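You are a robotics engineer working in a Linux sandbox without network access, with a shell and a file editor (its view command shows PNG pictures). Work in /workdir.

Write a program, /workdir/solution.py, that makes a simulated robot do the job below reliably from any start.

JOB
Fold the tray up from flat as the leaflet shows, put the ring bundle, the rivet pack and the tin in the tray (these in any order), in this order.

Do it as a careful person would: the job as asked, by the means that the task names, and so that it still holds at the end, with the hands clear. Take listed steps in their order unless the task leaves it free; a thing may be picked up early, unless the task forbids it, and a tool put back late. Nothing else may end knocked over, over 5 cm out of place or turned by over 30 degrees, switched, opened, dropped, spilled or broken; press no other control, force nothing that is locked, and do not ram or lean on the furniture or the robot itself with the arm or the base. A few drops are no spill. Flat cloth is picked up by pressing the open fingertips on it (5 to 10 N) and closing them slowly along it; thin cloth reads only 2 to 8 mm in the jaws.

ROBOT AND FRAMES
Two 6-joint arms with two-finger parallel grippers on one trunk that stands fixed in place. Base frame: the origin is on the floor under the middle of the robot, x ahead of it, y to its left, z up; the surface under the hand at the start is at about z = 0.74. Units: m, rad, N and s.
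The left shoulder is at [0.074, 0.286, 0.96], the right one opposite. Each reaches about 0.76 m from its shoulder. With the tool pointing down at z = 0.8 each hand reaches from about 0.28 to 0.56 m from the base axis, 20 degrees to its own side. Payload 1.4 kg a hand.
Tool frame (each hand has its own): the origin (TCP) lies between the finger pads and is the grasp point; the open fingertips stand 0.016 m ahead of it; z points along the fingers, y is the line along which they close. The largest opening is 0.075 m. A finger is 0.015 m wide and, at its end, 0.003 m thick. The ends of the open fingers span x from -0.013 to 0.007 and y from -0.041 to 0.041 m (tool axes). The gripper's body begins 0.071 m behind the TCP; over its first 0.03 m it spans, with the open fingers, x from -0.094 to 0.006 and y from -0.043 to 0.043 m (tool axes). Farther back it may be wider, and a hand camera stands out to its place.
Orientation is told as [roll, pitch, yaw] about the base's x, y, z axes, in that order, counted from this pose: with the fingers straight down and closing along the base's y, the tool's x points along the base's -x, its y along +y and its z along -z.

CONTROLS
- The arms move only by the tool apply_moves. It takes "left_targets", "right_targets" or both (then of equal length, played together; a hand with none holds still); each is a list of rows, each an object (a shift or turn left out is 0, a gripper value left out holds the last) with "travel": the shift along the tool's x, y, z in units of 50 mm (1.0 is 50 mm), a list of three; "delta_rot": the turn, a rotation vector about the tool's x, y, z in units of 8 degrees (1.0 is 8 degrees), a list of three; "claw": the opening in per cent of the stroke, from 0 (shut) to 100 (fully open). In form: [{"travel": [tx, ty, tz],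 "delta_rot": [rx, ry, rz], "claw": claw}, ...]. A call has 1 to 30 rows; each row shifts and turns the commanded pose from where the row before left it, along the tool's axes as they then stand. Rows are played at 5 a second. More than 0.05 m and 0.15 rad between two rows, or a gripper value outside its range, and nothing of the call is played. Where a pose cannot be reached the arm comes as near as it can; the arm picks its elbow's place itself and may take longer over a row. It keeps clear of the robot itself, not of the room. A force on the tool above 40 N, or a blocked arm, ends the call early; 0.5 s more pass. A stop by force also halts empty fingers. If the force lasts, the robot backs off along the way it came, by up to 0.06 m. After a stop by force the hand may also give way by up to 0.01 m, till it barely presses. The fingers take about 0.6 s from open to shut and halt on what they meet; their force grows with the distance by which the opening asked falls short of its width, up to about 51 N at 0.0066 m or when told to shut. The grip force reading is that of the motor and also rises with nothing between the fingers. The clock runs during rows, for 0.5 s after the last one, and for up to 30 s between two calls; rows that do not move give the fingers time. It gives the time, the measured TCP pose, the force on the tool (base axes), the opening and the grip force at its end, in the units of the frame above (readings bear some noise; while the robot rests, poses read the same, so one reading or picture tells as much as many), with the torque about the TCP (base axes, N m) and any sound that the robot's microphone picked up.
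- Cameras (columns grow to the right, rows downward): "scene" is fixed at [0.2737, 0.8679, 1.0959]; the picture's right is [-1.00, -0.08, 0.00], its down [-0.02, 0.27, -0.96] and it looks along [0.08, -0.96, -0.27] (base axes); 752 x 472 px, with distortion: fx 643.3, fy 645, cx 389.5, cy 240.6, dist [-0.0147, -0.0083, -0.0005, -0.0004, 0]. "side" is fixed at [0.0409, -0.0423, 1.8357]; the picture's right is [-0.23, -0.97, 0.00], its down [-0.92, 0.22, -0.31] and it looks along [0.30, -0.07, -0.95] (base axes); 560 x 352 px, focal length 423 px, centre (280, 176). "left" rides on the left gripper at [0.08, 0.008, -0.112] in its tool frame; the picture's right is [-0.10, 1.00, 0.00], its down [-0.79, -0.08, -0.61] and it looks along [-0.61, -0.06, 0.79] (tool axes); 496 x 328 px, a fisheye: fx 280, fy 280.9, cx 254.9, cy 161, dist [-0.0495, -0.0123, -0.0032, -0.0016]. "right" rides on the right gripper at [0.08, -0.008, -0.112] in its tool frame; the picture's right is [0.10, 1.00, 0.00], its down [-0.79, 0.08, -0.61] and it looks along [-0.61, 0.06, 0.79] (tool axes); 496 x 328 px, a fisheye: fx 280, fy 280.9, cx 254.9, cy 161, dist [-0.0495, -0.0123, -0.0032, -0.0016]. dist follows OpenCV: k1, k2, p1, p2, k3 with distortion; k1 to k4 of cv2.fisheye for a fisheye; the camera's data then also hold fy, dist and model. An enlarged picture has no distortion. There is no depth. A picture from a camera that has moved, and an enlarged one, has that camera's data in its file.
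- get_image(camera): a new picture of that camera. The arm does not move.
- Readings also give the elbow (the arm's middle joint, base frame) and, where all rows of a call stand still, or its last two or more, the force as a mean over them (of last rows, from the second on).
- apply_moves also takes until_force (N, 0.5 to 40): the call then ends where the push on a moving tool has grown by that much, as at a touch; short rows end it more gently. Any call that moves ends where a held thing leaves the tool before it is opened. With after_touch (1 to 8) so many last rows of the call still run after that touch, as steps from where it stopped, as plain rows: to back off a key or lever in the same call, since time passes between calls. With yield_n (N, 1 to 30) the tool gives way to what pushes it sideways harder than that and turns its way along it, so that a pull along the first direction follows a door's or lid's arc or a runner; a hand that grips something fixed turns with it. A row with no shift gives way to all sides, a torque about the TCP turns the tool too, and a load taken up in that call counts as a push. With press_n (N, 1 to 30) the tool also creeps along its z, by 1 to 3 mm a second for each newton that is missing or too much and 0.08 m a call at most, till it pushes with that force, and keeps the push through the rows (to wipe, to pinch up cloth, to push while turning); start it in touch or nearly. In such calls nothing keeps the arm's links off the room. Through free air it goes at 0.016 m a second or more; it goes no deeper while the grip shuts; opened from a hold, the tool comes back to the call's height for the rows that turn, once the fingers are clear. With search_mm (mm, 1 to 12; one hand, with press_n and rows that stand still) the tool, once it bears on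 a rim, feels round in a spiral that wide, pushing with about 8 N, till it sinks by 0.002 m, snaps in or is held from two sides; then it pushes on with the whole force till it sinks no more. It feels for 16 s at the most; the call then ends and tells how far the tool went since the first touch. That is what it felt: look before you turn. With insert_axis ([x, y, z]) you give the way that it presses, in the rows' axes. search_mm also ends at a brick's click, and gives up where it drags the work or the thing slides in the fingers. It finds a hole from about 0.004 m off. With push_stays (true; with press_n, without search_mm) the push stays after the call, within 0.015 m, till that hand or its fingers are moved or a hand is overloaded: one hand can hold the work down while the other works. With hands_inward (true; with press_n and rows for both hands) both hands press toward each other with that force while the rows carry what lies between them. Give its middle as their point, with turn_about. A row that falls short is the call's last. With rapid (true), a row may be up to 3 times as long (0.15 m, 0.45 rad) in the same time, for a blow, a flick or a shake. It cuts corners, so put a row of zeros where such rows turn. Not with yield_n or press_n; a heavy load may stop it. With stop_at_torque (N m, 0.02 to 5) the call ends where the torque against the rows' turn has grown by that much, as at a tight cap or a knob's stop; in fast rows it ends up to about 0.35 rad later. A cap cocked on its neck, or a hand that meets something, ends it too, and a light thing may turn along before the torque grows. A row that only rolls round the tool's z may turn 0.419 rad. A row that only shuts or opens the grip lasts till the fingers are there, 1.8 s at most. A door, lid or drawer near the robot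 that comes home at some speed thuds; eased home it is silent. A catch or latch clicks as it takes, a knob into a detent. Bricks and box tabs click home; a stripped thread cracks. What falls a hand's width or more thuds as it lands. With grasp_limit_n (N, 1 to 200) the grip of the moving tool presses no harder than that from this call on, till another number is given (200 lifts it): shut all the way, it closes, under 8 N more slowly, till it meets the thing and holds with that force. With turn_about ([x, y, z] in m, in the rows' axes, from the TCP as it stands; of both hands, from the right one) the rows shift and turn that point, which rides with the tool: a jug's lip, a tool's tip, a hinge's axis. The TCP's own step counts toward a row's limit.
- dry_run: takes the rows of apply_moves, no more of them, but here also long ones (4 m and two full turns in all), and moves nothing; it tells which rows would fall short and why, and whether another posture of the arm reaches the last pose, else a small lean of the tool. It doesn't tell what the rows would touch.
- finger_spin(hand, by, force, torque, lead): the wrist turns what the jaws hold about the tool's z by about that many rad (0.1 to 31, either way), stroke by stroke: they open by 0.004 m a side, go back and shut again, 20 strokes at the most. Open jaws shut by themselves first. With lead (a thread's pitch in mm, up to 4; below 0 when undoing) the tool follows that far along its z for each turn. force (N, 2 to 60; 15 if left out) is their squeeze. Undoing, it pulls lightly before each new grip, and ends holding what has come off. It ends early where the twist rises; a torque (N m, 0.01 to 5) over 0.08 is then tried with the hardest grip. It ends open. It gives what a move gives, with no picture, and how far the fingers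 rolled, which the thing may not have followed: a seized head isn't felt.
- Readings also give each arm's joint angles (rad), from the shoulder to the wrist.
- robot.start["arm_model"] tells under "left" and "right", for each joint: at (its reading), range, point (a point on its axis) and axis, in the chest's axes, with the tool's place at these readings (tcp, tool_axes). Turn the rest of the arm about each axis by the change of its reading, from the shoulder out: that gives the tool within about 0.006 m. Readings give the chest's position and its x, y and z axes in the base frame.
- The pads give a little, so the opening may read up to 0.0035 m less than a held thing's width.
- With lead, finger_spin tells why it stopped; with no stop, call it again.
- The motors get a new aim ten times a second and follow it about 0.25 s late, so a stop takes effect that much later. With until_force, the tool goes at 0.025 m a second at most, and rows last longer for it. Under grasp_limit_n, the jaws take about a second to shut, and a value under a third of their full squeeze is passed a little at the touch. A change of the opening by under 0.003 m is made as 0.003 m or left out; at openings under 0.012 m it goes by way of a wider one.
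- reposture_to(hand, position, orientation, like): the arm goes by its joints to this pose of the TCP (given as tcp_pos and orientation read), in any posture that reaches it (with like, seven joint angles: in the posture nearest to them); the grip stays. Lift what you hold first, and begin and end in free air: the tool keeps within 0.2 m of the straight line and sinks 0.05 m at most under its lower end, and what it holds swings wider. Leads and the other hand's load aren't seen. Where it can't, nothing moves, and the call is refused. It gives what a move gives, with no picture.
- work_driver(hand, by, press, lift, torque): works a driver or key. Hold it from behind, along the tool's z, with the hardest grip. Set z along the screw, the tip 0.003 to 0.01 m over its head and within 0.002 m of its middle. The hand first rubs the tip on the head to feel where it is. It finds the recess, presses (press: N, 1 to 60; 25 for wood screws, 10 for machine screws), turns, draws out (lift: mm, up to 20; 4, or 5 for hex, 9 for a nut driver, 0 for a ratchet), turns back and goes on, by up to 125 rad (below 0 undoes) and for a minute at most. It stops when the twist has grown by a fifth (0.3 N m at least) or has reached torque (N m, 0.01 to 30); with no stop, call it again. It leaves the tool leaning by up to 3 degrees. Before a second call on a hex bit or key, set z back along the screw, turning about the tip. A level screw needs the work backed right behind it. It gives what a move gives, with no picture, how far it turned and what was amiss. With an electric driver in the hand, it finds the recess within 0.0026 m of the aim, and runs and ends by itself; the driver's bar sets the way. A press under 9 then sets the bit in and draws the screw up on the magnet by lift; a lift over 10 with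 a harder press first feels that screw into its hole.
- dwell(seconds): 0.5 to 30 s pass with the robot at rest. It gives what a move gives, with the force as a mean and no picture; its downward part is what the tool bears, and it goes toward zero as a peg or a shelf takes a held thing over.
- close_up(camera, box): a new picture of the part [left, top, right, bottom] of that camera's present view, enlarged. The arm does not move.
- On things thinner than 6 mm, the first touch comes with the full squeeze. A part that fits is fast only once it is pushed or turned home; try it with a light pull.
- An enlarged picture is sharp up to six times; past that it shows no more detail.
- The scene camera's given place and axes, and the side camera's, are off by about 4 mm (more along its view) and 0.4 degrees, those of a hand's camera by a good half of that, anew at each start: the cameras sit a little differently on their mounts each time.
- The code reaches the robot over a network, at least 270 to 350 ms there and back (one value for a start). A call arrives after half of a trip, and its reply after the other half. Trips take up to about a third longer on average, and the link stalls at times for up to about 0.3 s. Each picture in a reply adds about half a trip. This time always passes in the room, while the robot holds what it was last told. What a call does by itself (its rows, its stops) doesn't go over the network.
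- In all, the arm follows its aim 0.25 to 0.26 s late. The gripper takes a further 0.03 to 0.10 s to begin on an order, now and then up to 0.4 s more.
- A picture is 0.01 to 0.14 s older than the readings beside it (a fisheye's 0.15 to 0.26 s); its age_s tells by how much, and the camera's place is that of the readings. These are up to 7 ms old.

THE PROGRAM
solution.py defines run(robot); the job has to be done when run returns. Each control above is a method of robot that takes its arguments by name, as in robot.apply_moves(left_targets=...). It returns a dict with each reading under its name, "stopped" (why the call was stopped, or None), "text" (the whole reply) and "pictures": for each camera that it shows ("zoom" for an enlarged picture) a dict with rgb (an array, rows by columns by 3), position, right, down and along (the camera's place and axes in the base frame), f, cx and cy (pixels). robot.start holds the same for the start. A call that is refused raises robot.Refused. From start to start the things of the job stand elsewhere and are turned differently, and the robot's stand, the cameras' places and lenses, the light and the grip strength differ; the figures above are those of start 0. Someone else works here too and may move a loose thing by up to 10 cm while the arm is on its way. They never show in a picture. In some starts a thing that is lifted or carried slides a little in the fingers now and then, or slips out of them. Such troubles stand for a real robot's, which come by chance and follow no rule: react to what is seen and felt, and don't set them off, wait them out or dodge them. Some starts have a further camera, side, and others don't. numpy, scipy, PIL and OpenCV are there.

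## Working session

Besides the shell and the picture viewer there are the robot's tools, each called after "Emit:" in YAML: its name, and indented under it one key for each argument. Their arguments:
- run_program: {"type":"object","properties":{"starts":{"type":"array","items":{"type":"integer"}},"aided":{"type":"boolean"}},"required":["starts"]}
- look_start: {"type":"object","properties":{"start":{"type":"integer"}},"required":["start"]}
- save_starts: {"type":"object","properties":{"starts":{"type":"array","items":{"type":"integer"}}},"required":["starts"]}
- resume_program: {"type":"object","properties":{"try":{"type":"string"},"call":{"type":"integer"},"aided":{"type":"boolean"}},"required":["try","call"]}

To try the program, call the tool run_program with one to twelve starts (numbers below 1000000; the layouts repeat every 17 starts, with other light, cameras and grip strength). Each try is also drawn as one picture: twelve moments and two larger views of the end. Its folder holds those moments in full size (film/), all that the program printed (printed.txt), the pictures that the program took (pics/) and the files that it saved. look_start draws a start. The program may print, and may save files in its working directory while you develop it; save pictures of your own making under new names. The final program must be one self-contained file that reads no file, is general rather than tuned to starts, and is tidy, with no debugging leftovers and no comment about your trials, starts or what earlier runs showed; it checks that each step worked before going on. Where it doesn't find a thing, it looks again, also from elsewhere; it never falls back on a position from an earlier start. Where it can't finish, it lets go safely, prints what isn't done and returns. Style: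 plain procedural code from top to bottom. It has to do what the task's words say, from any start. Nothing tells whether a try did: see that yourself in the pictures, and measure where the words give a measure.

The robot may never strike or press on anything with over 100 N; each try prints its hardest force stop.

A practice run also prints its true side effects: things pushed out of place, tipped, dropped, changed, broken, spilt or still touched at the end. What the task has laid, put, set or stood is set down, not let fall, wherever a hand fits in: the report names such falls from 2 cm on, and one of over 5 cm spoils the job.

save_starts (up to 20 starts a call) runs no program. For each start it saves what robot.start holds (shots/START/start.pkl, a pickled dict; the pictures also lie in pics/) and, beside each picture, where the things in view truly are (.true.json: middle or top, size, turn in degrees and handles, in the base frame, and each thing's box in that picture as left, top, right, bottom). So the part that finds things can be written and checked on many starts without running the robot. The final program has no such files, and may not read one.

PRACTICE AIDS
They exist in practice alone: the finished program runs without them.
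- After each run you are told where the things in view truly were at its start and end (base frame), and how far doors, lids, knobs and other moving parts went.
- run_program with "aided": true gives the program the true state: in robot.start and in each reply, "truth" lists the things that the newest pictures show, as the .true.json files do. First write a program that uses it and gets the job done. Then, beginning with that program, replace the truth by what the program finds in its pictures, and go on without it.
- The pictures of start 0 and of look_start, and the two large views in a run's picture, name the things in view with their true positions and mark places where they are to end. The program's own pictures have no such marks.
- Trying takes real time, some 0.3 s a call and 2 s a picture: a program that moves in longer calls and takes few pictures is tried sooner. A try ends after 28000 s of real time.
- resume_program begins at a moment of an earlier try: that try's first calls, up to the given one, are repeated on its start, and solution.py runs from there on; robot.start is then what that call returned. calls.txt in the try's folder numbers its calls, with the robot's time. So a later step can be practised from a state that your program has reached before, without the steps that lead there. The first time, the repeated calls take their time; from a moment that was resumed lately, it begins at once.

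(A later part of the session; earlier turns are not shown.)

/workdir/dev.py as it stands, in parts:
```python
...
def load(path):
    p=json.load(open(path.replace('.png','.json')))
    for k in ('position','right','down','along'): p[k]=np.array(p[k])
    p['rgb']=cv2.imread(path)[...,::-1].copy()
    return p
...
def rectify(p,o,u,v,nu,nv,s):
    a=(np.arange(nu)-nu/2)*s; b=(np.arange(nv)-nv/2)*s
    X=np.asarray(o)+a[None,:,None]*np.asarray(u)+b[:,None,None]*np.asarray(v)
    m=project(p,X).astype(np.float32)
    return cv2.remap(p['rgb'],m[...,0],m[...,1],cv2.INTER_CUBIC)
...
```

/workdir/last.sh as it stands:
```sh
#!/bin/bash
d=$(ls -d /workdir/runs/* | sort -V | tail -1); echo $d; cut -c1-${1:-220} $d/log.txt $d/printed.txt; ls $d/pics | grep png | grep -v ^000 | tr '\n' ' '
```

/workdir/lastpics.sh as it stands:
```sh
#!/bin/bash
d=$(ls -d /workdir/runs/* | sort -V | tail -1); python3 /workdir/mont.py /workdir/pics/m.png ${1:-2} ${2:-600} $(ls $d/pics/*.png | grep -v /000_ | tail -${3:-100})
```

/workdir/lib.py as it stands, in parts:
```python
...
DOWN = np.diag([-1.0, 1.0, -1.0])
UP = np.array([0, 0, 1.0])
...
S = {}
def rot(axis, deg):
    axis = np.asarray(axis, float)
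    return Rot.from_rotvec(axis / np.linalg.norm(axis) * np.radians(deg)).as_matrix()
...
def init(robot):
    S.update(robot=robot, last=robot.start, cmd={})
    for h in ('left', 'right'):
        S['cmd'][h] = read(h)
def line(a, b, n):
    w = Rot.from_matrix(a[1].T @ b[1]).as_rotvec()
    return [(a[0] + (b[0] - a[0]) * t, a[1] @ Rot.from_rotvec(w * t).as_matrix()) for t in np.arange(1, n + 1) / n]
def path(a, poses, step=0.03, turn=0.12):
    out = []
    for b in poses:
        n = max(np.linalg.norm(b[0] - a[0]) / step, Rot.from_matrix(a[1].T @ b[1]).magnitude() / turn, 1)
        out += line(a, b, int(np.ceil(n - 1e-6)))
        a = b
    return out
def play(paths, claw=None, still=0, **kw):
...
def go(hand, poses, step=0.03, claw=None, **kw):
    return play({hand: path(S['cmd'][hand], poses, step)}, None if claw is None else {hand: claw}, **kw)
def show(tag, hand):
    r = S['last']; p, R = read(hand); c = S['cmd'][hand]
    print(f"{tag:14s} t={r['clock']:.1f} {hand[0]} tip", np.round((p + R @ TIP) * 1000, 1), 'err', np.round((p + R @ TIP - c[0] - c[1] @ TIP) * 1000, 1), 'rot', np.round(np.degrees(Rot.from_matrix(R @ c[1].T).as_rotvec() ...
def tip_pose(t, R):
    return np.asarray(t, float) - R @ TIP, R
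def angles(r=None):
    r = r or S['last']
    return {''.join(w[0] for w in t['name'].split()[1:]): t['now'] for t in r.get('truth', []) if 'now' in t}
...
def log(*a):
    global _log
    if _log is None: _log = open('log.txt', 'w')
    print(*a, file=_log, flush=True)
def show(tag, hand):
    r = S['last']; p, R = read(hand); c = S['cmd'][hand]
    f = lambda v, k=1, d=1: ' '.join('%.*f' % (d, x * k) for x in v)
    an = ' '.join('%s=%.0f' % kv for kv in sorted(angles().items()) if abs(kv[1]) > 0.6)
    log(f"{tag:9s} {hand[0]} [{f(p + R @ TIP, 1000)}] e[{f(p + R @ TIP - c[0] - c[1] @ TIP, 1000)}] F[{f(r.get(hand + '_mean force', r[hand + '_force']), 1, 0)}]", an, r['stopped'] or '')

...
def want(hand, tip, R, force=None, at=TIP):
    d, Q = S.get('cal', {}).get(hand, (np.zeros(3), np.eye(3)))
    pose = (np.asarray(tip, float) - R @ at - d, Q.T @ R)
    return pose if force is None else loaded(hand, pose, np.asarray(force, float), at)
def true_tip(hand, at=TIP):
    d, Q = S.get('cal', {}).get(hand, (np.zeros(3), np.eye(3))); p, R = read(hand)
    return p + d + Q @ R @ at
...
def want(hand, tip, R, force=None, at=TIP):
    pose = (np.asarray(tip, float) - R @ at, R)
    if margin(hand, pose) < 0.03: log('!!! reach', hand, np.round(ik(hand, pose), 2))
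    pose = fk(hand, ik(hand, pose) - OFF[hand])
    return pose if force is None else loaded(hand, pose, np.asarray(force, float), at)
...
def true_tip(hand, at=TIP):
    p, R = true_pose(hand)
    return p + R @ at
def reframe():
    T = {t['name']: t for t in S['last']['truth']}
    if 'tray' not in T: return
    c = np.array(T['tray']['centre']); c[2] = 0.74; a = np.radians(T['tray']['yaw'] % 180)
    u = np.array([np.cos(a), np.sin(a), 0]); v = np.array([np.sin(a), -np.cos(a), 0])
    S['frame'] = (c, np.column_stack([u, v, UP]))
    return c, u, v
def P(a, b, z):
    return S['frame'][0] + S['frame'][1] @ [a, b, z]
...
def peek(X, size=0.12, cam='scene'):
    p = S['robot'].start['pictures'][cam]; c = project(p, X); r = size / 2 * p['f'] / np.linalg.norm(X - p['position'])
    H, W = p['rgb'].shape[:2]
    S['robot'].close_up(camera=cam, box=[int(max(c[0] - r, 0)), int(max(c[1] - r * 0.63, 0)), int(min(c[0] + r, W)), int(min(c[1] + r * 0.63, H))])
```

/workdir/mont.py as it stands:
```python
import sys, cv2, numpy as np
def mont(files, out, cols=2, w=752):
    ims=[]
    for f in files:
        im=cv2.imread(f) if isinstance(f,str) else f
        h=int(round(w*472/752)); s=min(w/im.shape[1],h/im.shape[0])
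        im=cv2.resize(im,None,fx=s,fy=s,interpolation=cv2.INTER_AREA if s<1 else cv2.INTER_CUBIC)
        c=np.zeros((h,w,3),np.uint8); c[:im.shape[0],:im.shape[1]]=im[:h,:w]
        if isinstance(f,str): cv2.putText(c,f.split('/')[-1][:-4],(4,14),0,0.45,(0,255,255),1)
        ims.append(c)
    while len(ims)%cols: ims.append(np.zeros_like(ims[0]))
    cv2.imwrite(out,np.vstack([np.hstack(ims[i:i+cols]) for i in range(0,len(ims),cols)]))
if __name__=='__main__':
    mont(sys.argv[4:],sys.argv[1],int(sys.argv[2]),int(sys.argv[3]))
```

Emit:
run_program:
  starts: [0]
  aided: true

```text
start 0: the program ran to its end; ended at 81 s after 26 calls; force stops 0; side effects: none; picture: runs/015_start0/film.png
truly, at the start (base frame, m): tray middle [0.313, -0.029, 0.741], turned 92.0 degrees; ring bundle middle [0.479, 0.303, 0.761], turned 171.0 degrees; tray inside top [0.309, -0.029, 0.742], turned 92.0 degrees; rivet pack middle [0.542, -0.419, 0.756], turned 128.0 degrees; tin middle [0.258, -0.441, 0.756], turned -117.0 degrees; tray right outer wall middle [0.308, 0.098, 0.741], turned to 0.0 degrees (shut 90.0, open 0.0); tray right back ear middle [0.218, 0.096, 0.741], turned to 0.0 degrees (shut 90.0, open 0.0); tray back wall middle [0.221, -0.032, 0.741], turned to 0.0 degrees (shut 90.0, open 0.0); tray right wall top middle [0.307, 0.126, 0.741], turned to 0.0 degrees (shut 90.0, open 0.0); tray right inner wall middle [0.306, 0.154, 0.741], turned to 0.0 degrees (shut 90.0, open 0.0); tray right front ear middle [0.399, 0.102, 0.741], turned to 0.0 degrees (shut 90.0, open 0.0); tray front wall middle [0.405, -0.026, 0.741], turned to 0.0 degrees (shut 90.0, open 0.0); tray left wall top middle [0.318, -0.184, 0.741], turned to 0.0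 degrees (shut 90.0, open 0.0); tray left outer wall middle [0.317, -0.156, 0.741], turned to 0.0 degrees (shut 90.0, open 0.0); tray left inner wall middle [0.319, -0.212, 0.741], turned to 0.0 degrees (shut 90.0, open 0.0); tray left back ear middle [0.226, -0.16, 0.741], turned to 0.0 degrees (shut 90.0, open 0.0)
truly, at the end (base frame, m): tray middle [0.32, -0.031, 0.741], turned 92.0 degrees; ring bundle middle [0.479, 0.303, 0.761], turned 171.0 degrees; tray inside top [0.316, -0.032, 0.742], turned 92.0 degrees; rivet pack middle [0.542, -0.419, 0.756], turned 128.0 degrees; tin middle [0.258, -0.441, 0.756], turned -117.0 degrees; tray front wall middle [0.412, -0.028, 0.742], turned to 1.1 degrees (shut 90.0, open 0.0); tray left front ear middle [0.415, -0.156, 0.741], turned to 0.0 degrees (shut 90.0, open 0.0); tray right front ear middle [0.406, 0.099, 0.742], turned to 0.0 degrees (shut 90.0, open 0.0); tray left outer wall middle [0.325, -0.158, 0.741], turned to 0.0 degrees (shut 90.0, open 0.0); tray right outer wall middle [0.316, 0.095, 0.741], turned to 0.0 degrees (shut 90.0, open 0.0); tray back wall middle [0.228, -0.035, 0.741], turned to 0.0 degrees (shut 90.0, open 0.0); tray left wall top middle [0.326, -0.187, 0.741], turned to -0.0 degrees (shut 90.0, open 0.0); tray right wall top middle [0.315, 0.124, 0.741], turned to -0.0 degrees (shut 90.0, open 0.0); tray left inner wall middle [0.327, -0.215, 0.741], turned to -0.0 degrees (shut 90.0, open 0.0); tray right inner wall middle [0.314, 0.152, 0.741], turned to -0.0 degrees (shut 90.0, open 0.0); tray left back ear middle [0.234, -0.162, 0.741], turned to 0.0 degrees (shut 90.0, open 0.0)
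truly, parts that move: tray right outer wall turns from 90 (shut) to 0 (open) degrees: 0 at the start, 0 to 0 on the way, 0 at the end; tray right back ear turns from 90 (shut) to 0 (open) degrees: 0 at the start, 0 to 0 on the way, 0 at the end; tray back wall turns from 90 (shut) to 0 (open) degrees: 0 at the start, 0 to 0 on the way, 0 at the end; tray right wall top turns from 90 (shut) to 0 (open) degrees: 0 at the start, 0 to 0 on the way, -0 at the end; tray right inner wall turns from 90 (shut) to 0 (open) degrees: 0 at the start, 0 to 0 on the way, -0 at the end; tray right front ear turns from 90 (shut) to 0 (open) degrees: 0 at the start, 0 to 0 on the way, 0 at the end; tray front wall turns from 90 (shut) to 0 (open) degrees: 0 at the start, 0 to 1.1 on the way, 1.1 at the end; tray left wall top turns from 90 (shut) to 0 (open) degrees: 0 at the start, 0 to 0 on the way, -0 at the end
```

```bash
cd /workdir; ./last.sh
```

```text
/workdir/runs/015_start0
hover g0 B[121.7  13.2] r [0.9 45.2 15.4] F[-1 -2 1] w75  
down g0 B[122.1   3.7] r [1.7 45.8 5.6] F[0 1 22] w75  
limit g7 B[119.4   3.8] r [2.0 47.8 5.6] F[-0 0 21] w70  
tilt 22 g0 B[102.1  26. ] r [0.4 48.1 4.9] F[-4 -3 22] w56  
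open g0 B[118.4  34.3] r [0.8 48.8 5.0] F[-2 -1 20] w74  
up g0 B[117.8  50.3] r [1.9 47.4 21.8] F[4 5 -3] w74  
hover g0 B[120.6  13.2] r [1.3 44.7 15.6] F[-3 -2 1] w74  
down g0 B[120.8   3.7] r [2.8 45.1 5.6] F[1 2 21] w74  
limit g5 B[120.    3.7] r [2.8 46.3 5.6] F[1 2 21] w72  
tilt 26 g0 B[97.9 29.5] r [1.8 45.9 5.2] F[-1 2 21] w56  
open g0 B[114.4  38.7] r [1.9 46.8 5.1] F[-1 1 20] w74  
up g0 B[112.  50.] r [-2.7 43.1 17.2] F[-1 -0 -2] w75  
hover g0 B[122.4  13.2] r [2.0 46.2 15.2] F[0 0 1] w75  
down g0 B[121.6   3.7] r [1.9 45.7 5.7] F[-1 -0 21] w74  
limit g9 B[118.7   3.8] r [2.6 52.7 5.7] F[0 0 21] w64  
tilt 30 g0 B[90.7 25.1] r [1.0 54.4 5.0] F[-4 -1 20] w40  
open g0 B[120.2  44.4] r [1.8 55.7 5.1] F[-1 0 20] w74  
up g0 B[118.8  59.2] r [0.5 52.7 20.7] F[-0 -1 -0] w75  
hover g0 B[122.  12.] r [0.2 45.5 14.2] F[-3 -3 1] w75  
down g0 B[122.1   3.8] r [1.9 45.8 5.7] F[2 2 21] w75  
limit g6 B[120.    3.8] r [2.0 48.4 5.7] F[1 1 20] w70  
tilt 30 g0 B[96.3 31.6] r [0.4 48.0 4.9] F[-3 -4 21] w54 fw=1 
open g0 B[113.6  43.1] r [1.2 48.5 4.7] F[-2 -2 21] w74 fw=1 
up g0 B[114.3  57.3] r [-0.9 48.2 18.9] F[-0 0 -1] w75 fw=1 
```

```bash
cd /workdir; cat > exp.py <<'E'
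def run(robot):
    init(robot); c,u,v=reframe()
    R=rot(UP,92)@DOWN; h='right'
    go('left',[tip_pose([0.25,0.3,0.9],DOWN)])
    go(h,[tip_pose(P(-0.15,0.05,0.12),rot(UP,45)@DOWN),tip_pose(P(-0.06,0.09,0.04),R)],claw=100,still=2)
    A=lambda w: np.array([0,w/2+0.0015,0.016]); B=lambda w: np.array([0,-w/2,0.016])
    W=lambda: S['last'][h+'_grip_width']
    G=lambda: S['last'][h+'_grasp_force']
    Rt=lambda t: rot(u,-t)@R
    for k,(sq,press,w0) in enumerate([(2,14,75),(3.5,14,75),(5,16,75),(3.5,14,60),(6,16,60),(9,22,60),(9,22,75),(9,22,66),(9,22,66)]):
        reframe(); w0/=1000
        pm=P(0,0.1215-w0/2,0.003)
        go(h,[want(h,pm+0.03*UP,Rt(-2)),want(h,pm+0.01*UP,Rt(-2))],step=0.02,claw=w0/0.075*100,still=3)
        go(h,[want(h,pm,Rt(-2)),want(h,pm,Rt(-2),-press*UP)],step=0.008,still=2)
        go(h,[S['cmd'][h]],claw=0,grasp_limit_n=sq,still=8)
        pa=true_tip(h,A(W())); pa[2]=0.744
        s='N=%.1f w=%.1f g=%.1f :'%(sq,W()*1000,G())
        for t in np.arange(0,30,1.5):
            go(h,[want(h,pa,Rt(t),-press*UP,A(W()))],step=0.03)
            s+=' %.1f(%.1f)'%(angles().get('fw',-9),G())
            if G()<0.5 and t>0 and angles().get('fw',0)<t: break
        go(h,[want(h,pa,Rt(t),-press*UP,A(0.075))],claw=100,still=3)
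        go(h,[want(h,pa+0.02*UP,Rt(t),None,A(0.075))],still=1)
        log(s,'rest',angles().get('fw'))
E
cat lib.py exp.py > solution.py
```

```text
(no output)
```

Emit:
run_program:
  starts: [0]
  aided: true

```text
start 0: the program ran to its end; ended at 226 s after 108 calls; force stops 0; side effects: none; picture: runs/016_start0/film.png
truly, at the start (base frame, m): tray middle [0.313, -0.029, 0.741], turned 92.0 degrees; ring bundle middle [0.479, 0.303, 0.761], turned 171.0 degrees; tray inside top [0.309, -0.029, 0.742], turned 92.0 degrees; rivet pack middle [0.542, -0.419, 0.756], turned 128.0 degrees; tin middle [0.258, -0.441, 0.756], turned -117.0 degrees; tray right outer wall middle [0.308, 0.098, 0.741], turned to 0.0 degrees (shut 90.0, open 0.0); tray right back ear middle [0.218, 0.096, 0.741], turned to 0.0 degrees (shut 90.0, open 0.0); tray back wall middle [0.221, -0.032, 0.741], turned to 0.0 degrees (shut 90.0, open 0.0); tray right wall top middle [0.307, 0.126, 0.741], turned to 0.0 degrees (shut 90.0, open 0.0); tray right inner wall middle [0.306, 0.154, 0.741], turned to 0.0 degrees (shut 90.0, open 0.0); tray right front ear middle [0.399, 0.102, 0.741], turned to 0.0 degrees (shut 90.0, open 0.0); tray front wall middle [0.405, -0.026, 0.741], turned to 0.0 degrees (shut 90.0, open 0.0); tray left wall top middle [0.318, -0.184, 0.741], turned to 0.0 degrees (shut 90.0, open 0.0); tray left outer wall middle [0.317, -0.156, 0.741], turned to 0.0 degrees (shut 90.0, open 0.0); tray left inner wall middle [0.319, -0.212, 0.741], turned to 0.0 degrees (shut 90.0, open 0.0); tray left back ear middle [0.226, -0.16, 0.741], turned to 0.0 degrees (shut 90.0, open 0.0)
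truly, at the end (base frame, m): tray middle [0.335, -0.029, 0.741], turned 91.0 degrees; ring bundle middle [0.479, 0.303, 0.761], turned 171.0 degrees; tray inside top [0.331, -0.029, 0.742], turned 91.0 degrees; rivet pack middle [0.542, -0.419, 0.756], turned 128.0 degrees; tin middle [0.258, -0.441, 0.756], turned -117.0 degrees; tray front wall middle [0.427, -0.027, 0.741], turned to 0.0 degrees (shut 90.0, open 0.0); tray left front ear middle [0.428, -0.155, 0.741], turned to 0.0 degrees (shut 90.0, open 0.0); tray right front ear middle [0.422, 0.101, 0.741], turned to 0.0 degrees (shut 90.0, open 0.0); tray left outer wall middle [0.338, -0.156, 0.741], turned to 0.0 degrees (shut 90.0, open 0.0); tray right outer wall middle [0.331, 0.098, 0.741], turned to 0.0 degrees (shut 90.0, open 0.0); tray left wall top middle [0.339, -0.185, 0.741], turned to -0.0 degrees (shut 90.0, open 0.0); tray back wall middle [0.243, -0.032, 0.741], turned to 0.0 degrees (shut 90.0, open 0.0); tray right wall top middle [0.331, 0.126, 0.741], turned to 0.0 degrees (shut 90.0, open 0.0); tray left inner wall middle [0.339, -0.212, 0.741], turned to -0.0 degrees (shut 90.0, open 0.0); tray right inner wall middle [0.33, 0.154, 0.741], turned to 0.0 degrees (shut 90.0, open 0.0); tray left back ear middle [0.247, -0.159, 0.741], turned to 0.0 degrees (shut 90.0, open 0.0)
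truly, parts that move: tray right outer wall turns from 90 (shut) to 0 (open) degrees: 0 at the start, 0 to 0 on the way, 0 at the end; tray right back ear turns from 90 (shut) to 0 (open) degrees: 0 at the start, 0 to 0 on the way, 0 at the end; tray back wall turns from 90 (shut) to 0 (open) degrees: 0 at the start, 0 to 0 on the way, 0 at the end; tray right wall top turns from 90 (shut) to 0 (open) degrees: 0 at the start, 0 to 0 on the way, 0 at the end; tray right inner wall turns from 90 (shut) to 0 (open) degrees: 0 at the start, 0 to 0 on the way, 0 at the end; tray right front ear turns from 90 (shut) to 0 (open) degrees: 0 at the start, 0 to 0 on the way, 0 at the end; tray front wall turns from 90 (shut) to 0 (open) degrees: 0 at the start, 0 to 13.3 on the way, 0 at the end; tray left wall top turns from 90 (shut) to 0 (open) degrees: 0 at the start, 0 to 0 on the way, -0 at the end
```

```bash
cd /workdir; ./last.sh 300
```

```text
/workdir/runs/016_start0
N=2.0 w=61.9 g=5.6 : 1.7(5.6) 3.3(4.8) 5.0(4.5) 6.7(4.7) 8.4(3.9) 10.4(3.6) 0.0(0.0) rest 0.0
N=3.5 w=70.1 g=5.8 : 1.5(6.0) 3.4(5.0) 4.9(5.2) 6.9(5.0) 8.9(4.2) 0.0(0.0) rest 0.0
N=5.0 w=69.9 g=3.7 : 1.4(4.3) 3.3(3.7) 5.2(3.4) 6.8(3.2) 0.3(0.0) rest 0.3
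N=3.5 w=55.4 g=6.9 : 1.6(6.3) 3.3(6.5) 5.0(6.3) 6.5(5.7) 7.9(5.3) 9.9(4.9) 11.2(5.4) 12.7(4.8) 0.1(0.0) rest 0.1
N=6.0 w=52.8 g=4.0 : 1.5(3.9) 3.1(3.7) 4.4(4.0) 0.2(0.1) rest 0.0
N=9.0 w=56.1 g=5.7 : 1.7(6.1) 3.2(5.1) 4.9(5.2) 6.1(8.4) 8.1(7.4) 9.7(7.6) 0.0(0.1) rest 0.0
N=9.0 w=70.8 g=6.0 : 1.1(5.9) 3.2(9.0) 5.6(8.7) 7.6(8.8) 9.8(7.6) 11.4(7.4) 13.3(5.9) 0.1(0.4) rest 0.1
N=9.0 w=60.1 g=9.4 : 1.6(9.4) 3.0(9.3) 4.6(9.5) 6.3(9.0) 8.1(8.3) 10.0(7.6) 11.5(7.7) 13.3(6.4) 0.1(0.1) rest 0.1
N=9.0 w=61.6 g=7.1 : 1.6(6.5) 2.9(6.6) 4.8(6.5) 6.5(6.5) 8.3(5.6) 0.0(0.0) rest 0.0
```

```bash
cd /workdir
cat > top.py <<'E'
import sys,json,glob,cv2,numpy as np
from dev import *
ims=[]
for s in map(int,sys.argv[1:]):
    fs=glob.glob(f'shots/{s}/pics/000_*.png')
    f=[x for x in fs if 'side' in x] or [x for x in fs if 'scene' in x]
    p=load(f[0]); sc=0.0022
    im=rectify(p,[0.38,0,0.74],[0,-1,0],[-1,0,0],500,320,sc)[...,::-1].copy()
    for x in np.arange(0.1,0.75,0.1):
        r=int(160-(x-0.38)/sc); cv2.line(im,(0,r),(500,r),(255,120,0),1); cv2.putText(im,'%.1f'%x,(0,r),0,0.35,(0,255,255),1)
    cv2.line(im,(250,0),(250,320),(255,120,0),1)
    cv2.putText(im,str(s)+' '+f[0].split('_')[-1][:-4],(30,14),0,0.5,(0,0,255),2)
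    ims.append(im)
while len(ims)%3: ims.append(ims[0]*0)
cv2.imwrite('pics/m.png',np.vstack([np.hstack(ims[i:i+3]) for i in range(0,len(ims),3)]))
E
python3 top.py 0 1 2 3 4 5 6 7 8; cp pics/m.png pics/m2.png; python3 top.py 9 10 11 12 13 14 15 16
```

```text
(no output)
```

View /workdir/pics/m2.png

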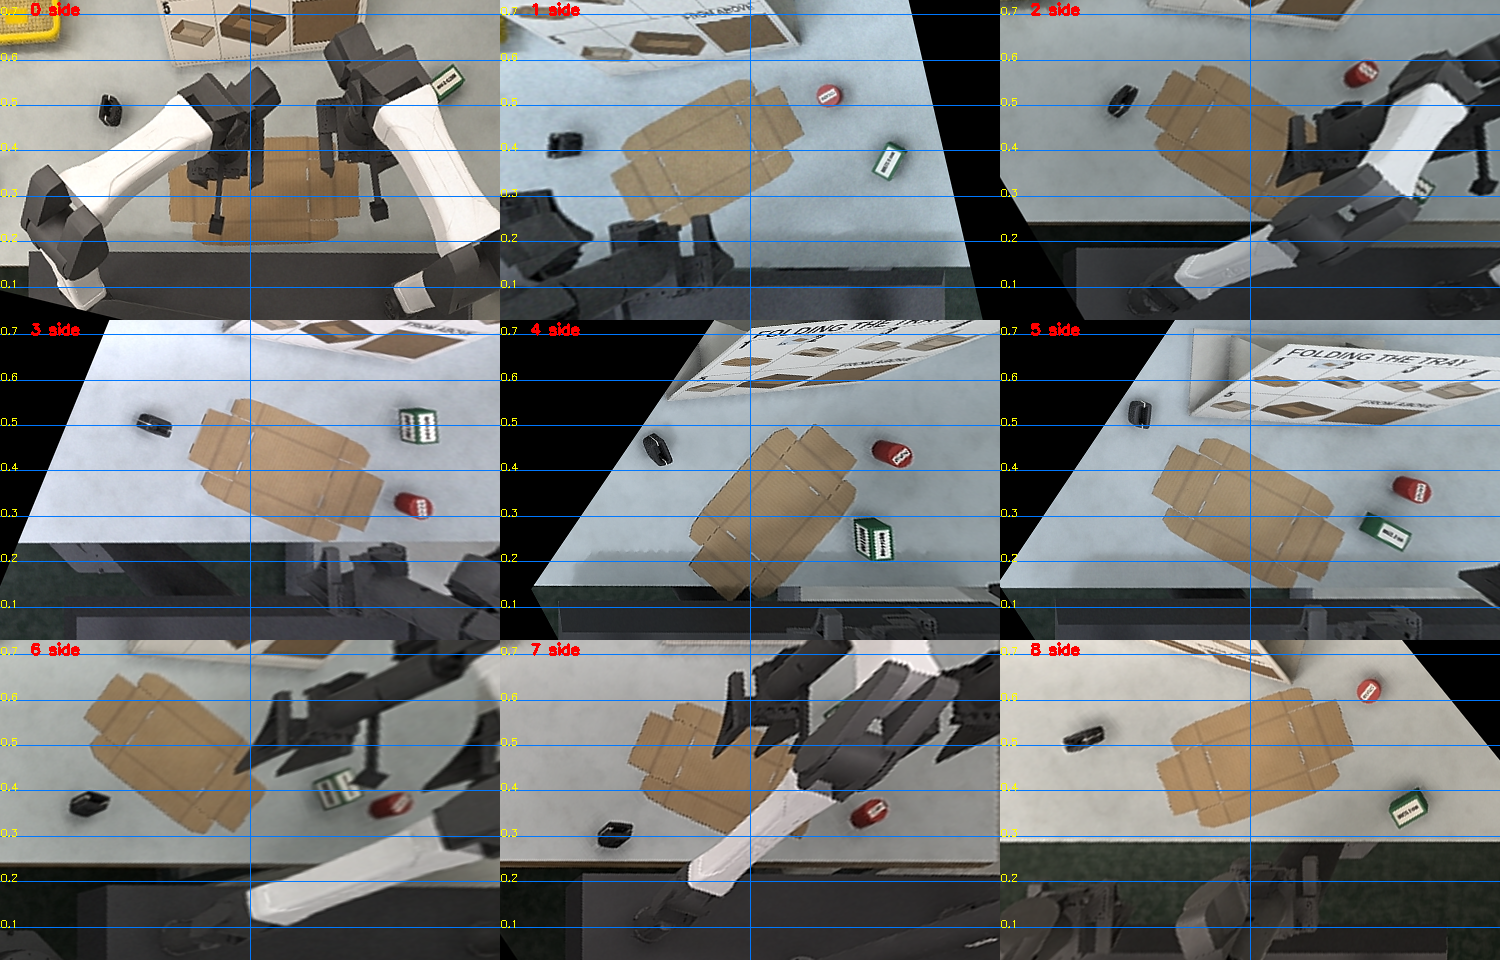

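View /workdir/pics/m.png

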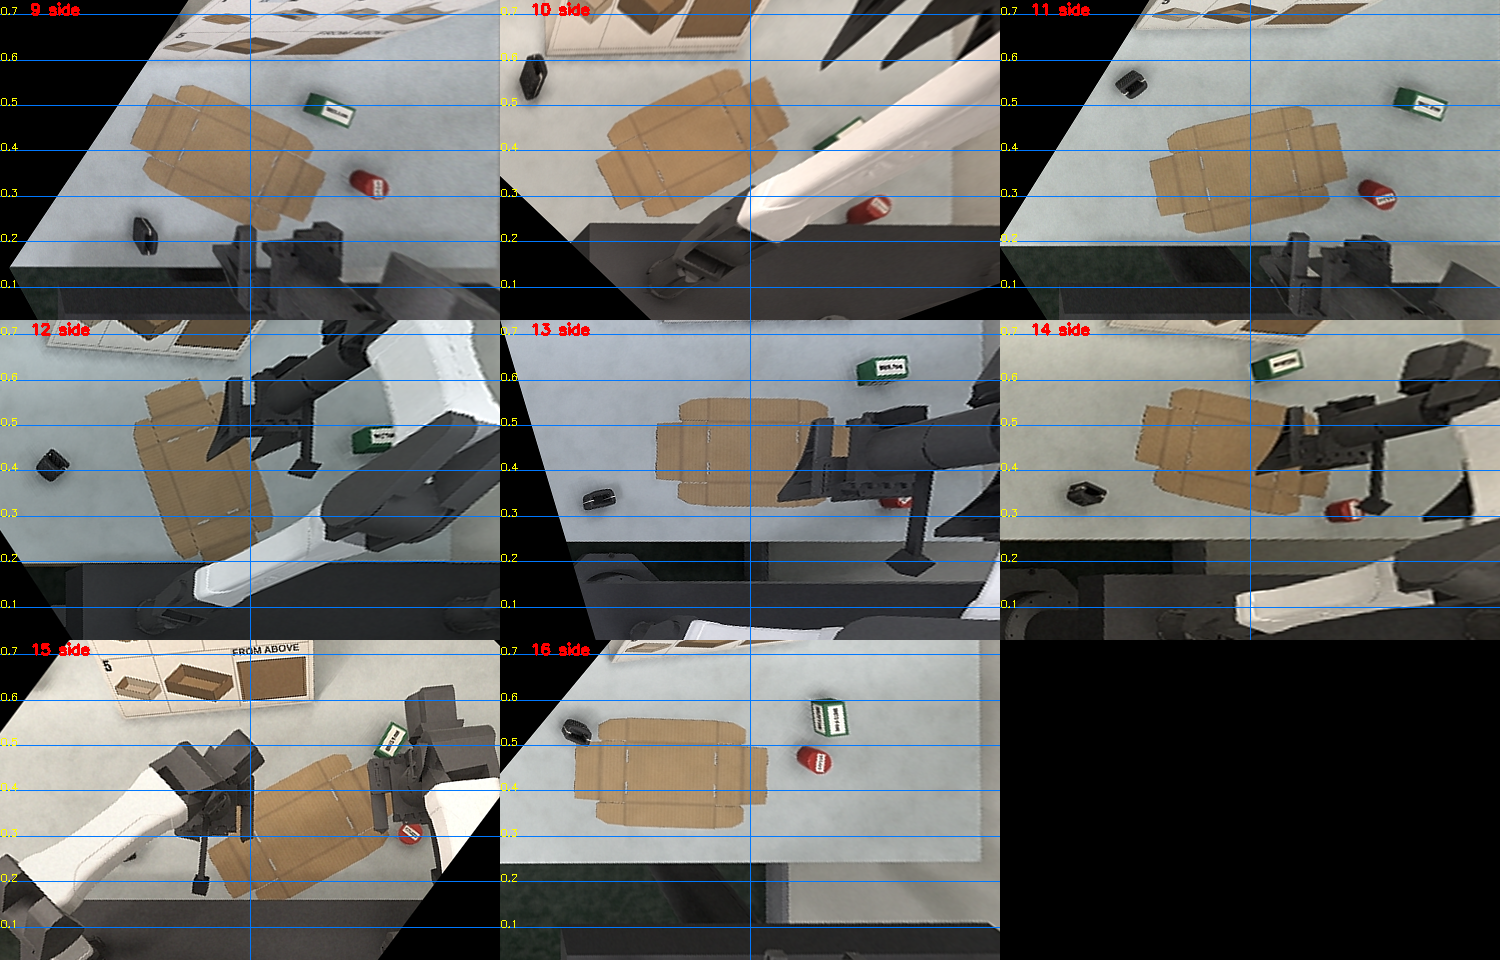

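```bash
cd /workdir
cat > exp.py <<'E'
W=lambda h: S['last'][h+'_grip_width']
G=lambda h: S['last'][h+'_grasp_force']
def run(robot):
    init(robot); c,u,v=reframe()
    n=v; ax=np.cross(n,UP)
    R0={'left':rot(u,-5)@DOWN,'right':DOWN}
    yaw=np.degrees(np.arctan2(u[1],u[0]))
    R0={'right':rot(v,22)@rot(UP,yaw)@DOWN,'left':rot(v,-5)@rot(UP,yaw-180)@DOWN}
    U={'right':-0.08,'left':0.08}
    Rt=lambda h,t: rot(ax,t)@R0[h]
    def A(h,w): return np.array([0.003,np.sign(-R0[h][:,1]@n)*(w/2+0.0015),0.016])
    def B(h,w): return np.array([0.003,-np.sign(-R0[h][:,1]@n)*(w/2),0.016])
    M=np.array([0.003,0,0.016])
    def sh(tag,h):
        show(tag+' g%.0f'%G(h)+' B'+str(np.round(((true_tip(h,B(h,W(h)))-S['frame'][0])@S['frame'][1])[1:]*1000,1)),h,A(h,W(h)))
    H=('left','right')
    log(R0['right'][:,2],R0['left'][:,2], Rt('right',20)[:,2])
    sg={'left':1,'right':-1}
    ps={h:path(S['cmd'][h],[tip_pose(P(sg[h]*0.17,0.05,0.12),rot(UP,-45*sg[h])@DOWN),want(h,P(sg[h]*0.12,0.084,0.05),Rt(h,-2),None,M)]) for h in H}
    play(ps,{h:100 for h in H},still=2)
    pm={h:P(U[h],0.084,0.003) for h in H}
    play({h:path(S['cmd'][h],[want(h,pm[h]+0.012*UP,Rt(h,-2),None,M)],0.015) for h in H},still=2)
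    log(S['last']['text'][:300])
    for h in H: sh('hover',h)
    robot.get_image(camera='scene'); robot.get_image(camera='right')
    play({h:path(S['cmd'][h],[want(h,pm[h],Rt(h,-2),None,M),want(h,pm[h],Rt(h,-2),-18*UP,M if h=='left' else A(h,0.03))],0.008) for h in H},still=2)
    for h in H: sh('down',h)
    h='left'
    go(h,[S['cmd'][h]],claw=0,grasp_limit_n=7,still=6); sh('limit',h)
    pa=true_tip(h,A(h,W(h))); pa[2]=0.744
    go(h,[want(h,pa,Rt(h,t),-18*UP,A(h,W(h))) for t in (0,3)]); sh('tilt',h)
    h='right'
    go(h,[S['cmd'][h]],claw=0,grasp_limit_n=12,still=6); sh('limit',h)
    go('left',[S['cmd']['left']],claw=100,still=2); sh('open','left')
    go('left',[want('left',P(0.1,0.084,0.08),Rt('left',0),None,M)]); sh('away','left')
    pa=true_tip(h,A(h,W(h))); pa[2]=0.744
    for t in (2,6,10,14,18,22,26,30,34):
        go(h,[want(h,pa,Rt(h,t),-28*UP,A(h,W(h)))],still=1); sh('tilt %d'%t,h)
        if t in (2,18,34): peek(P(-0.08,0.09,0.02),0.14)
    go(h,[want(h,pa,Rt(h,t),-15*UP,A(h,0.075))],claw=100,still=3); sh('open',h)
    go(h,[want(h,pa+0.06*UP,Rt(h,t),None,A(h,0.075))],still=1); sh('up',h)
E
cat lib.py exp.py > solution.py
```

```text
(no output)
```

Emit:
run_program:
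  starts: [0]
  aided: true

```text
start 0: the program ran to its end; ended at 46 s after 24 calls; force stops 0; side effects: none; picture: runs/017_start0/film.png
truly, at the start (base frame, m): tray middle [0.313, -0.029, 0.741], turned 92.0 degrees; ring bundle middle [0.479, 0.303, 0.761], turned 171.0 degrees; tray inside top [0.309, -0.029, 0.742], turned 92.0 degrees; rivet pack middle [0.542, -0.419, 0.756], turned 128.0 degrees; tin middle [0.258, -0.441, 0.756], turned -117.0 degrees; tray right outer wall middle [0.308, 0.098, 0.741], turned to 0.0 degrees (shut 90.0, open 0.0); tray right back ear middle [0.218, 0.096, 0.741], turned to 0.0 degrees (shut 90.0, open 0.0); tray back wall middle [0.221, -0.032, 0.741], turned to 0.0 degrees (shut 90.0, open 0.0); tray right wall top middle [0.307, 0.126, 0.741], turned to 0.0 degrees (shut 90.0, open 0.0); tray right inner wall middle [0.306, 0.154, 0.741], turned to 0.0 degrees (shut 90.0, open 0.0); tray right front ear middle [0.399, 0.102, 0.741], turned to 0.0 degrees (shut 90.0, open 0.0); tray front wall middle [0.405, -0.026, 0.741], turned to 0.0 degrees (shut 90.0, open 0.0); tray left wall top middle [0.318, -0.184, 0.741], turned to 0.0 degrees (shut 90.0, open 0.0); tray left outer wall middle [0.317, -0.156, 0.741], turned to 0.0 degrees (shut 90.0, open 0.0); tray left inner wall middle [0.319, -0.212, 0.741], turned to 0.0 degrees (shut 90.0, open 0.0); tray left back ear middle [0.226, -0.16, 0.741], turned to 0.0 degrees (shut 90.0, open 0.0)
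truly, at the end (base frame, m): tray middle [0.312, -0.03, 0.741], turned 92.0 degrees; ring bundle middle [0.479, 0.303, 0.761], turned 171.0 degrees; tray inside top [0.308, -0.03, 0.742], turned 92.0 degrees; rivet pack middle [0.542, -0.419, 0.756], turned 128.0 degrees; tin middle [0.258, -0.441, 0.756], turned -117.0 degrees; tray right front ear middle [0.398, 0.1, 0.747], turned to 0.0 degrees (shut 90.0, open 0.0); tray left front ear middle [0.405, -0.156, 0.747], turned to 1.0 degrees (shut 90.0, open 0.0); tray front wall middle [0.403, -0.028, 0.747], turned to 13.9 degrees (shut 90.0, open 0.0); tray right outer wall middle [0.308, 0.097, 0.741], turned to 0.1 degrees (shut 90.0, open 0.0); tray right wall top middle [0.308, 0.125, 0.741], turned to 0.0 degrees (shut 90.0, open 0.0); tray left outer wall middle [0.315, -0.157, 0.741], turned to 0.2 degrees (shut 90.0, open 0.0); tray right inner wall middle [0.307, 0.153, 0.741], turned to 0.0 degrees (shut 90.0, open 0.0); tray left wall top middle [0.316, -0.186, 0.741], turned to 0.0 degrees (shut 90.0, open 0.0); tray left inner wall middle [0.317, -0.214, 0.741], turned to 0.0 degrees (shut 90.0, open 0.0); tray right back ear middle [0.218, 0.095, 0.741], turned to 0.0 degrees (shut 90.0, open 0.0); tray left back ear middle [0.225, -0.161, 0.741], turned to 0.0 degrees (shut 90.0, open 0.0)
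truly, parts that move: tray right outer wall turns from 90 (shut) to 0 (open) degrees: 0 at the start, 0 to 0.4 on the way, 0.1 at the end; tray right back ear turns from 90 (shut) to 0 (open) degrees: 0 at the start, 0 to 0.1 on the way, 0 at the end; tray back wall turns from 90 (shut) to 0 (open) degrees: 0 at the start, 0 to 0 on the way, 0 at the end; tray right wall top turns from 90 (shut) to 0 (open) degrees: 0 at the start, 0 to 0 on the way, 0 at the end; tray right inner wall turns from 90 (shut) to 0 (open) degrees: 0 at the start, 0 to 0 on the way, 0 at the end; tray right front ear turns from 90 (shut) to 0 (open) degrees: 0 at the start, 0 to 0 on the way, 0 at the end; tray front wall turns from 90 (shut) to 0 (open) degrees: 0 at the start, 0 to 41.1 on the way, 13.9 at the end; tray left wall top turns from 90 (shut) to 0 (open) degrees: 0 at the start, 0 to 0 on the way, 0 at the end
```

```bash
cd /workdir; ./last.sh 300; ./lastpics.sh 3 500
```

```text
/workdir/runs/017_start0
[-0.0131  0.3744 -0.9272] [ 0.003  -0.0871 -0.9962] [ 0.3038  0.3854 -0.8713]
clock: 6.0
left_tcp_pos: [0.3904, 0.0549, 0.7739]
left_orientation: [-0.068, -0.124, -1.506]
left_force: [-1.5, 1.8, 0.5]
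left_mean force: [-2.76, 2.88, 0.73]
left_ft_torque: [0.0, 0.03, 0.01]
left_grip_width: 0.075
left_grasp_force: 0.0
left_joint angles: [0.661, 0.817, 0.0, 1.503, 0.791, 1.433, -0
hover g0 B[120.  15.] l [81.8 43.5 17.5] F[-3 3 1] w75  
hover g0 B[120.2  15.3] r [-80.8 43.8 18.3] F[-2 -1 1] w75  
down g0 B[119.2  -3.5] l [82.8 43.0 -0.9] F[-2 0 16] w75  
down g0 B[124.1   3.7] r [-84.0 48.6 9.1] F[-6 0 22] w74  
limit g7 B[118.7  -3.5] l [82.9 44.1 -0.9] F[-0 -0 15] w73  
tilt g6 B[118.6   3.3] l [82.3 44.2 -0.7] F[3 -2 15] w73 fw=7 
limit g10 B[121.    3.9] r [-82.7 76.5 5.5] F[-2 -0 20] w43 fw=6 
open g6 B[118.8   3.1] l [82.5 44.5 -0.8] F[1 -1 14] w73 fw=6 
away g0 B[121.3  79.2] l [100.5 44.8 79.6] F[4 -4 -1] w75 fw=6 
tilt 2 g10 B[117.5   4.8] r [-84.1 73.0 3.8] F[0 1 28] w43 fw=10 
tilt 6 g11 B[116.5   7.9] r [-84.6 72.2 4.0] F[1 0 29] w43 fw=14 
tilt 10 g11 B[113.8   8.6] r [-85.5 69.8 2.0] F[-1 0 27] w43 fw=17 
tilt 14 g11 B[112.2  10.5] r [-86.2 68.7 1.3] F[1 0 28] w43 fw=21 
tilt 18 g11 B[109.8  12.9] r [-86.9 67.0 0.8] F[1 -1 30] w43 fw=25 
tilt 22 g11 B[108.3  15.7] r [-87.8 66.3 0.9] F[0 -1 29] w43 fw=28 
tilt 26 g10 B[107.   18.8] r [-88.6 66.2 0.9] F[-2 -1 32] w43 fw=33 
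tilt 30 g11 B[105.   21.6] r [-89.0 65.6 1.0] F[-3 -1 34] w43 fw=37 
tilt 34 g10 B[103.6  24.6] r [-89.9 65.8 1.2] F[-5 -2 34] w43 fw=41 
open g0 B[133.6  46.4] r [-84.4 70.4 4.8] F[-6 -1 21] w74 fw=14 lfe=1 
up g0 B[138.8 105.1] r [-83.0 75.1 62.7] F[0 1 -0] w75 fw=14 lfe=1 
004_scene.png 005_right.png 015_zoom.png 021_zoom.png 027_zoom.png 
```

View /workdir/pics/m.png

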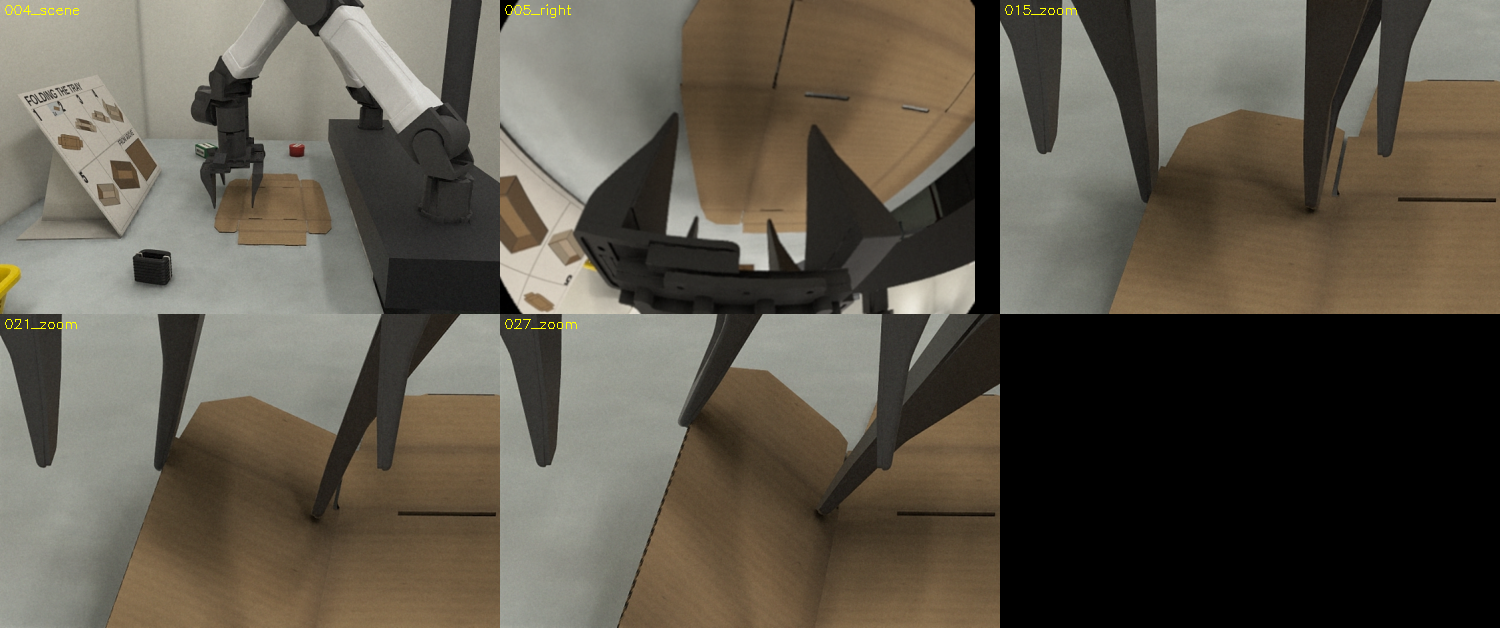

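```bash
cd /workdir
cat >> lib.py <<'E'
W=lambda h: S['last'][h+'_grip_width']
G=lambda h: S['last'][h+'_grasp_force']
def loc(X): return np.round(((X-S['frame'][0])@S['frame'][1])*1000,1)
E
tail -3 runs/017_start0/calls.txt | cut -c1-150
cat > exp.py <<'E'
def run(robot):
    init(robot); c,u,v=reframe()
    n=v; ax=np.cross(n,UP); h='right'
    yaw=np.degrees(np.arctan2(u[1],u[0]))
    R0=rot(UP,yaw)@DOWN
    Rt=lambda t: rot(ax,t)@R0
    A=lambda w: np.array([0.0,(w/2+0.0015),0.016]); B=lambda w: np.array([0.0,-(w/2),0.016])
    def sh(tag): show(tag+' g%.1f'%G(h)+' B'+str(loc(true_tip(h,B(W(h))))[1:]),h,A(W(h)))
    go('left',[tip_pose([0.25,0.3,0.9],DOWN)])
    pa=P(-0.02,0.047,0.005)
    go(h,[want(h,pa+0.07*UP,Rt(0),None,A(0.075)),want(h,pa+0.01*UP,Rt(0),None,A(0.075))],step=0.02,claw=100,still=2); sh('hover')
    go(h,[want(h,pa,Rt(0),None,A(0.075)),want(h,pa,Rt(0),-26*UP,A(0.075))],step=0.008,still=2); sh('down')
    go(h,[S['cmd'][h]],claw=0,grasp_limit_n=7,still=6); sh('limit')
    pa=true_tip(h,A(W(h))); pa[2]=0.745
    for t in (5,10,15,20,25,30):
        go(h,[want(h,pa,Rt(t),-26*UP,A(W(h)))],still=3); sh('tilt %d'%t)
    go(h,[want(h,pa,Rt(t),-15*UP,A(0.075))],claw=100,still=3); sh('open')
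    robot.dwell(seconds=5); go(h,[S['cmd'][h]]); sh('wait')
    pa=P(-0.02,0.052,0.005)
    go(h,[want(h,pa+0.005*UP,Rt(t),None,A(0.075)) for t in (30,15,0)]+[want(h,pa,Rt(0),-26*UP,A(0.075))],step=0.01,still=2); sh('upright')
    for w in (60,52,46,40,34,28,22,16):
        go(h,[want(h,pa,Rt(0),-26*UP,A(w/1000))],claw=w/0.75,grasp_limit_n=30,still=2); sh('close %d'%w)
    go(h,[want(h,pa,Rt(0),-15*UP,A(0.06))],claw=80,still=3); sh('open')
    go(h,[want(h,pa+0.08*UP,Rt(0),None,A(0.06))],still=1); sh('up')
E
cat lib.py exp.py > solution.py
```

```text
22 41.5 s close_up
23 44.0 s apply_moves
24 46.0 s apply_moves
```

Emit:
resume_program:
  try: "runs/017_start0"
  call: 24
  aided: true

```text
start 0: the program ran to its end; ended at 103 s after 24 calls; force stops 0; side effects: none; picture: runs/018_start0/film.png
truly, at the start (base frame, m): tray middle [0.313, -0.029, 0.741], turned 92.0 degrees; ring bundle middle [0.479, 0.303, 0.761], turned 171.0 degrees; tray inside top [0.309, -0.029, 0.742], turned 92.0 degrees; rivet pack middle [0.542, -0.419, 0.756], turned 128.0 degrees; tin middle [0.258, -0.441, 0.756], turned -117.0 degrees; tray right outer wall middle [0.308, 0.098, 0.741], turned to 0.0 degrees (shut 90.0, open 0.0); tray right back ear middle [0.218, 0.096, 0.741], turned to 0.0 degrees (shut 90.0, open 0.0); tray back wall middle [0.221, -0.032, 0.741], turned to 0.0 degrees (shut 90.0, open 0.0); tray right wall top middle [0.307, 0.126, 0.741], turned to 0.0 degrees (shut 90.0, open 0.0); tray right inner wall middle [0.306, 0.154, 0.741], turned to 0.0 degrees (shut 90.0, open 0.0); tray right front ear middle [0.399, 0.102, 0.741], turned to 0.0 degrees (shut 90.0, open 0.0); tray front wall middle [0.405, -0.026, 0.741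], turned to 0.0 degrees (shut 90.0, open 0.0); tray left wall top middle [0.318, -0.184, 0.741], turned to 0.0 degrees (shut 90.0, open 0.0); tray left outer wall middle [0.317, -0.156, 0.741], turned to 0.0 degrees (shut 90.0, open 0.0); tray left inner wall middle [0.319, -0.212, 0.741], turned to 0.0 degrees (shut 90.0, open 0.0); tray left back ear middle [0.226, -0.16, 0.741], turned to 0.0 degrees (shut 90.0, open 0.0)
truly, at the end (base frame, m): tray middle [0.301, -0.033, 0.741], turned 91.0 degrees; ring bundle middle [0.479, 0.303, 0.761], turned 171.0 degrees; tray inside top [0.297, -0.033, 0.742], turned 91.0 degrees; rivet pack middle [0.542, -0.419, 0.756], turned 128.0 degrees; tin middle [0.258, -0.441, 0.756], turned -117.0 degrees; tray front wall middle [0.393, -0.031, 0.748], turned to 15.0 degrees (shut 90.0, open 0.0); tray left front ear middle [0.394, -0.158, 0.748], turned to 1.0 degrees (shut 90.0, open 0.0); tray right front ear middle [0.388, 0.097, 0.747], turned to 0.2 degrees (shut 90.0, open 0.0); tray left outer wall middle [0.304, -0.16, 0.741], turned to 0.0 degrees (shut 90.0, open 0.0); tray left wall top middle [0.305, -0.188, 0.741], turned to -0.0 degrees (shut 90.0, open 0.0); tray right outer wall middle [0.299, 0.094, 0.741], turned to -0.0 degrees (shut 90.0, open 0.0); tray back wall middle [0.209, -0.034, 0.741], turned to 0.1 degrees (shut 90.0, open 0.0); tray left inner wall middle [0.305, -0.216, 0.741], turned to -0.0 degrees (shut 90.0, open 0.0); tray right wall top middle [0.298, 0.123, 0.741], turned to 0.0 degrees (shut 90.0, open 0.0); tray right inner wall middle [0.298, 0.151, 0.741], turned to 0.0 degrees (shut 90.0, open 0.0); tray left back ear middle [0.213, -0.162, 0.741], turned to 0.0 degrees (shut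 90.0, open 0.0)
truly, parts that move: tray right outer wall turns from 90 (shut) to 0 (open) degrees: 0 at the start, 0 to 0.4 on the way, -0 at the end; tray right back ear turns from 90 (shut) to 0 (open) degrees: 0 at the start, 0 to 0.1 on the way, 0 at the end; tray back wall turns from 90 (shut) to 0 (open) degrees: 0 at the start, 0 to 0.2 on the way, 0.1 at the end; tray right wall top turns from 90 (shut) to 0 (open) degrees: 0 at the start, 0 to 0 on the way, 0 at the end; tray right inner wall turns from 90 (shut) to 0 (open) degrees: 0 at the start, 0 to 0 on the way, 0 at the end; tray right front ear turns from 90 (shut) to 0 (open) degrees: 0 at the start, 0 to 0.2 on the way, 0.2 at the end; tray front wall turns from 90 (shut) to 0 (open) degrees: 0 at the start, 0 to 43.3 on the way, 15 at the end; tray left wall top turns from 90 (shut) to 0 (open) degrees: 0 at the start, 0 to 0 on the way, -0 at the end
```

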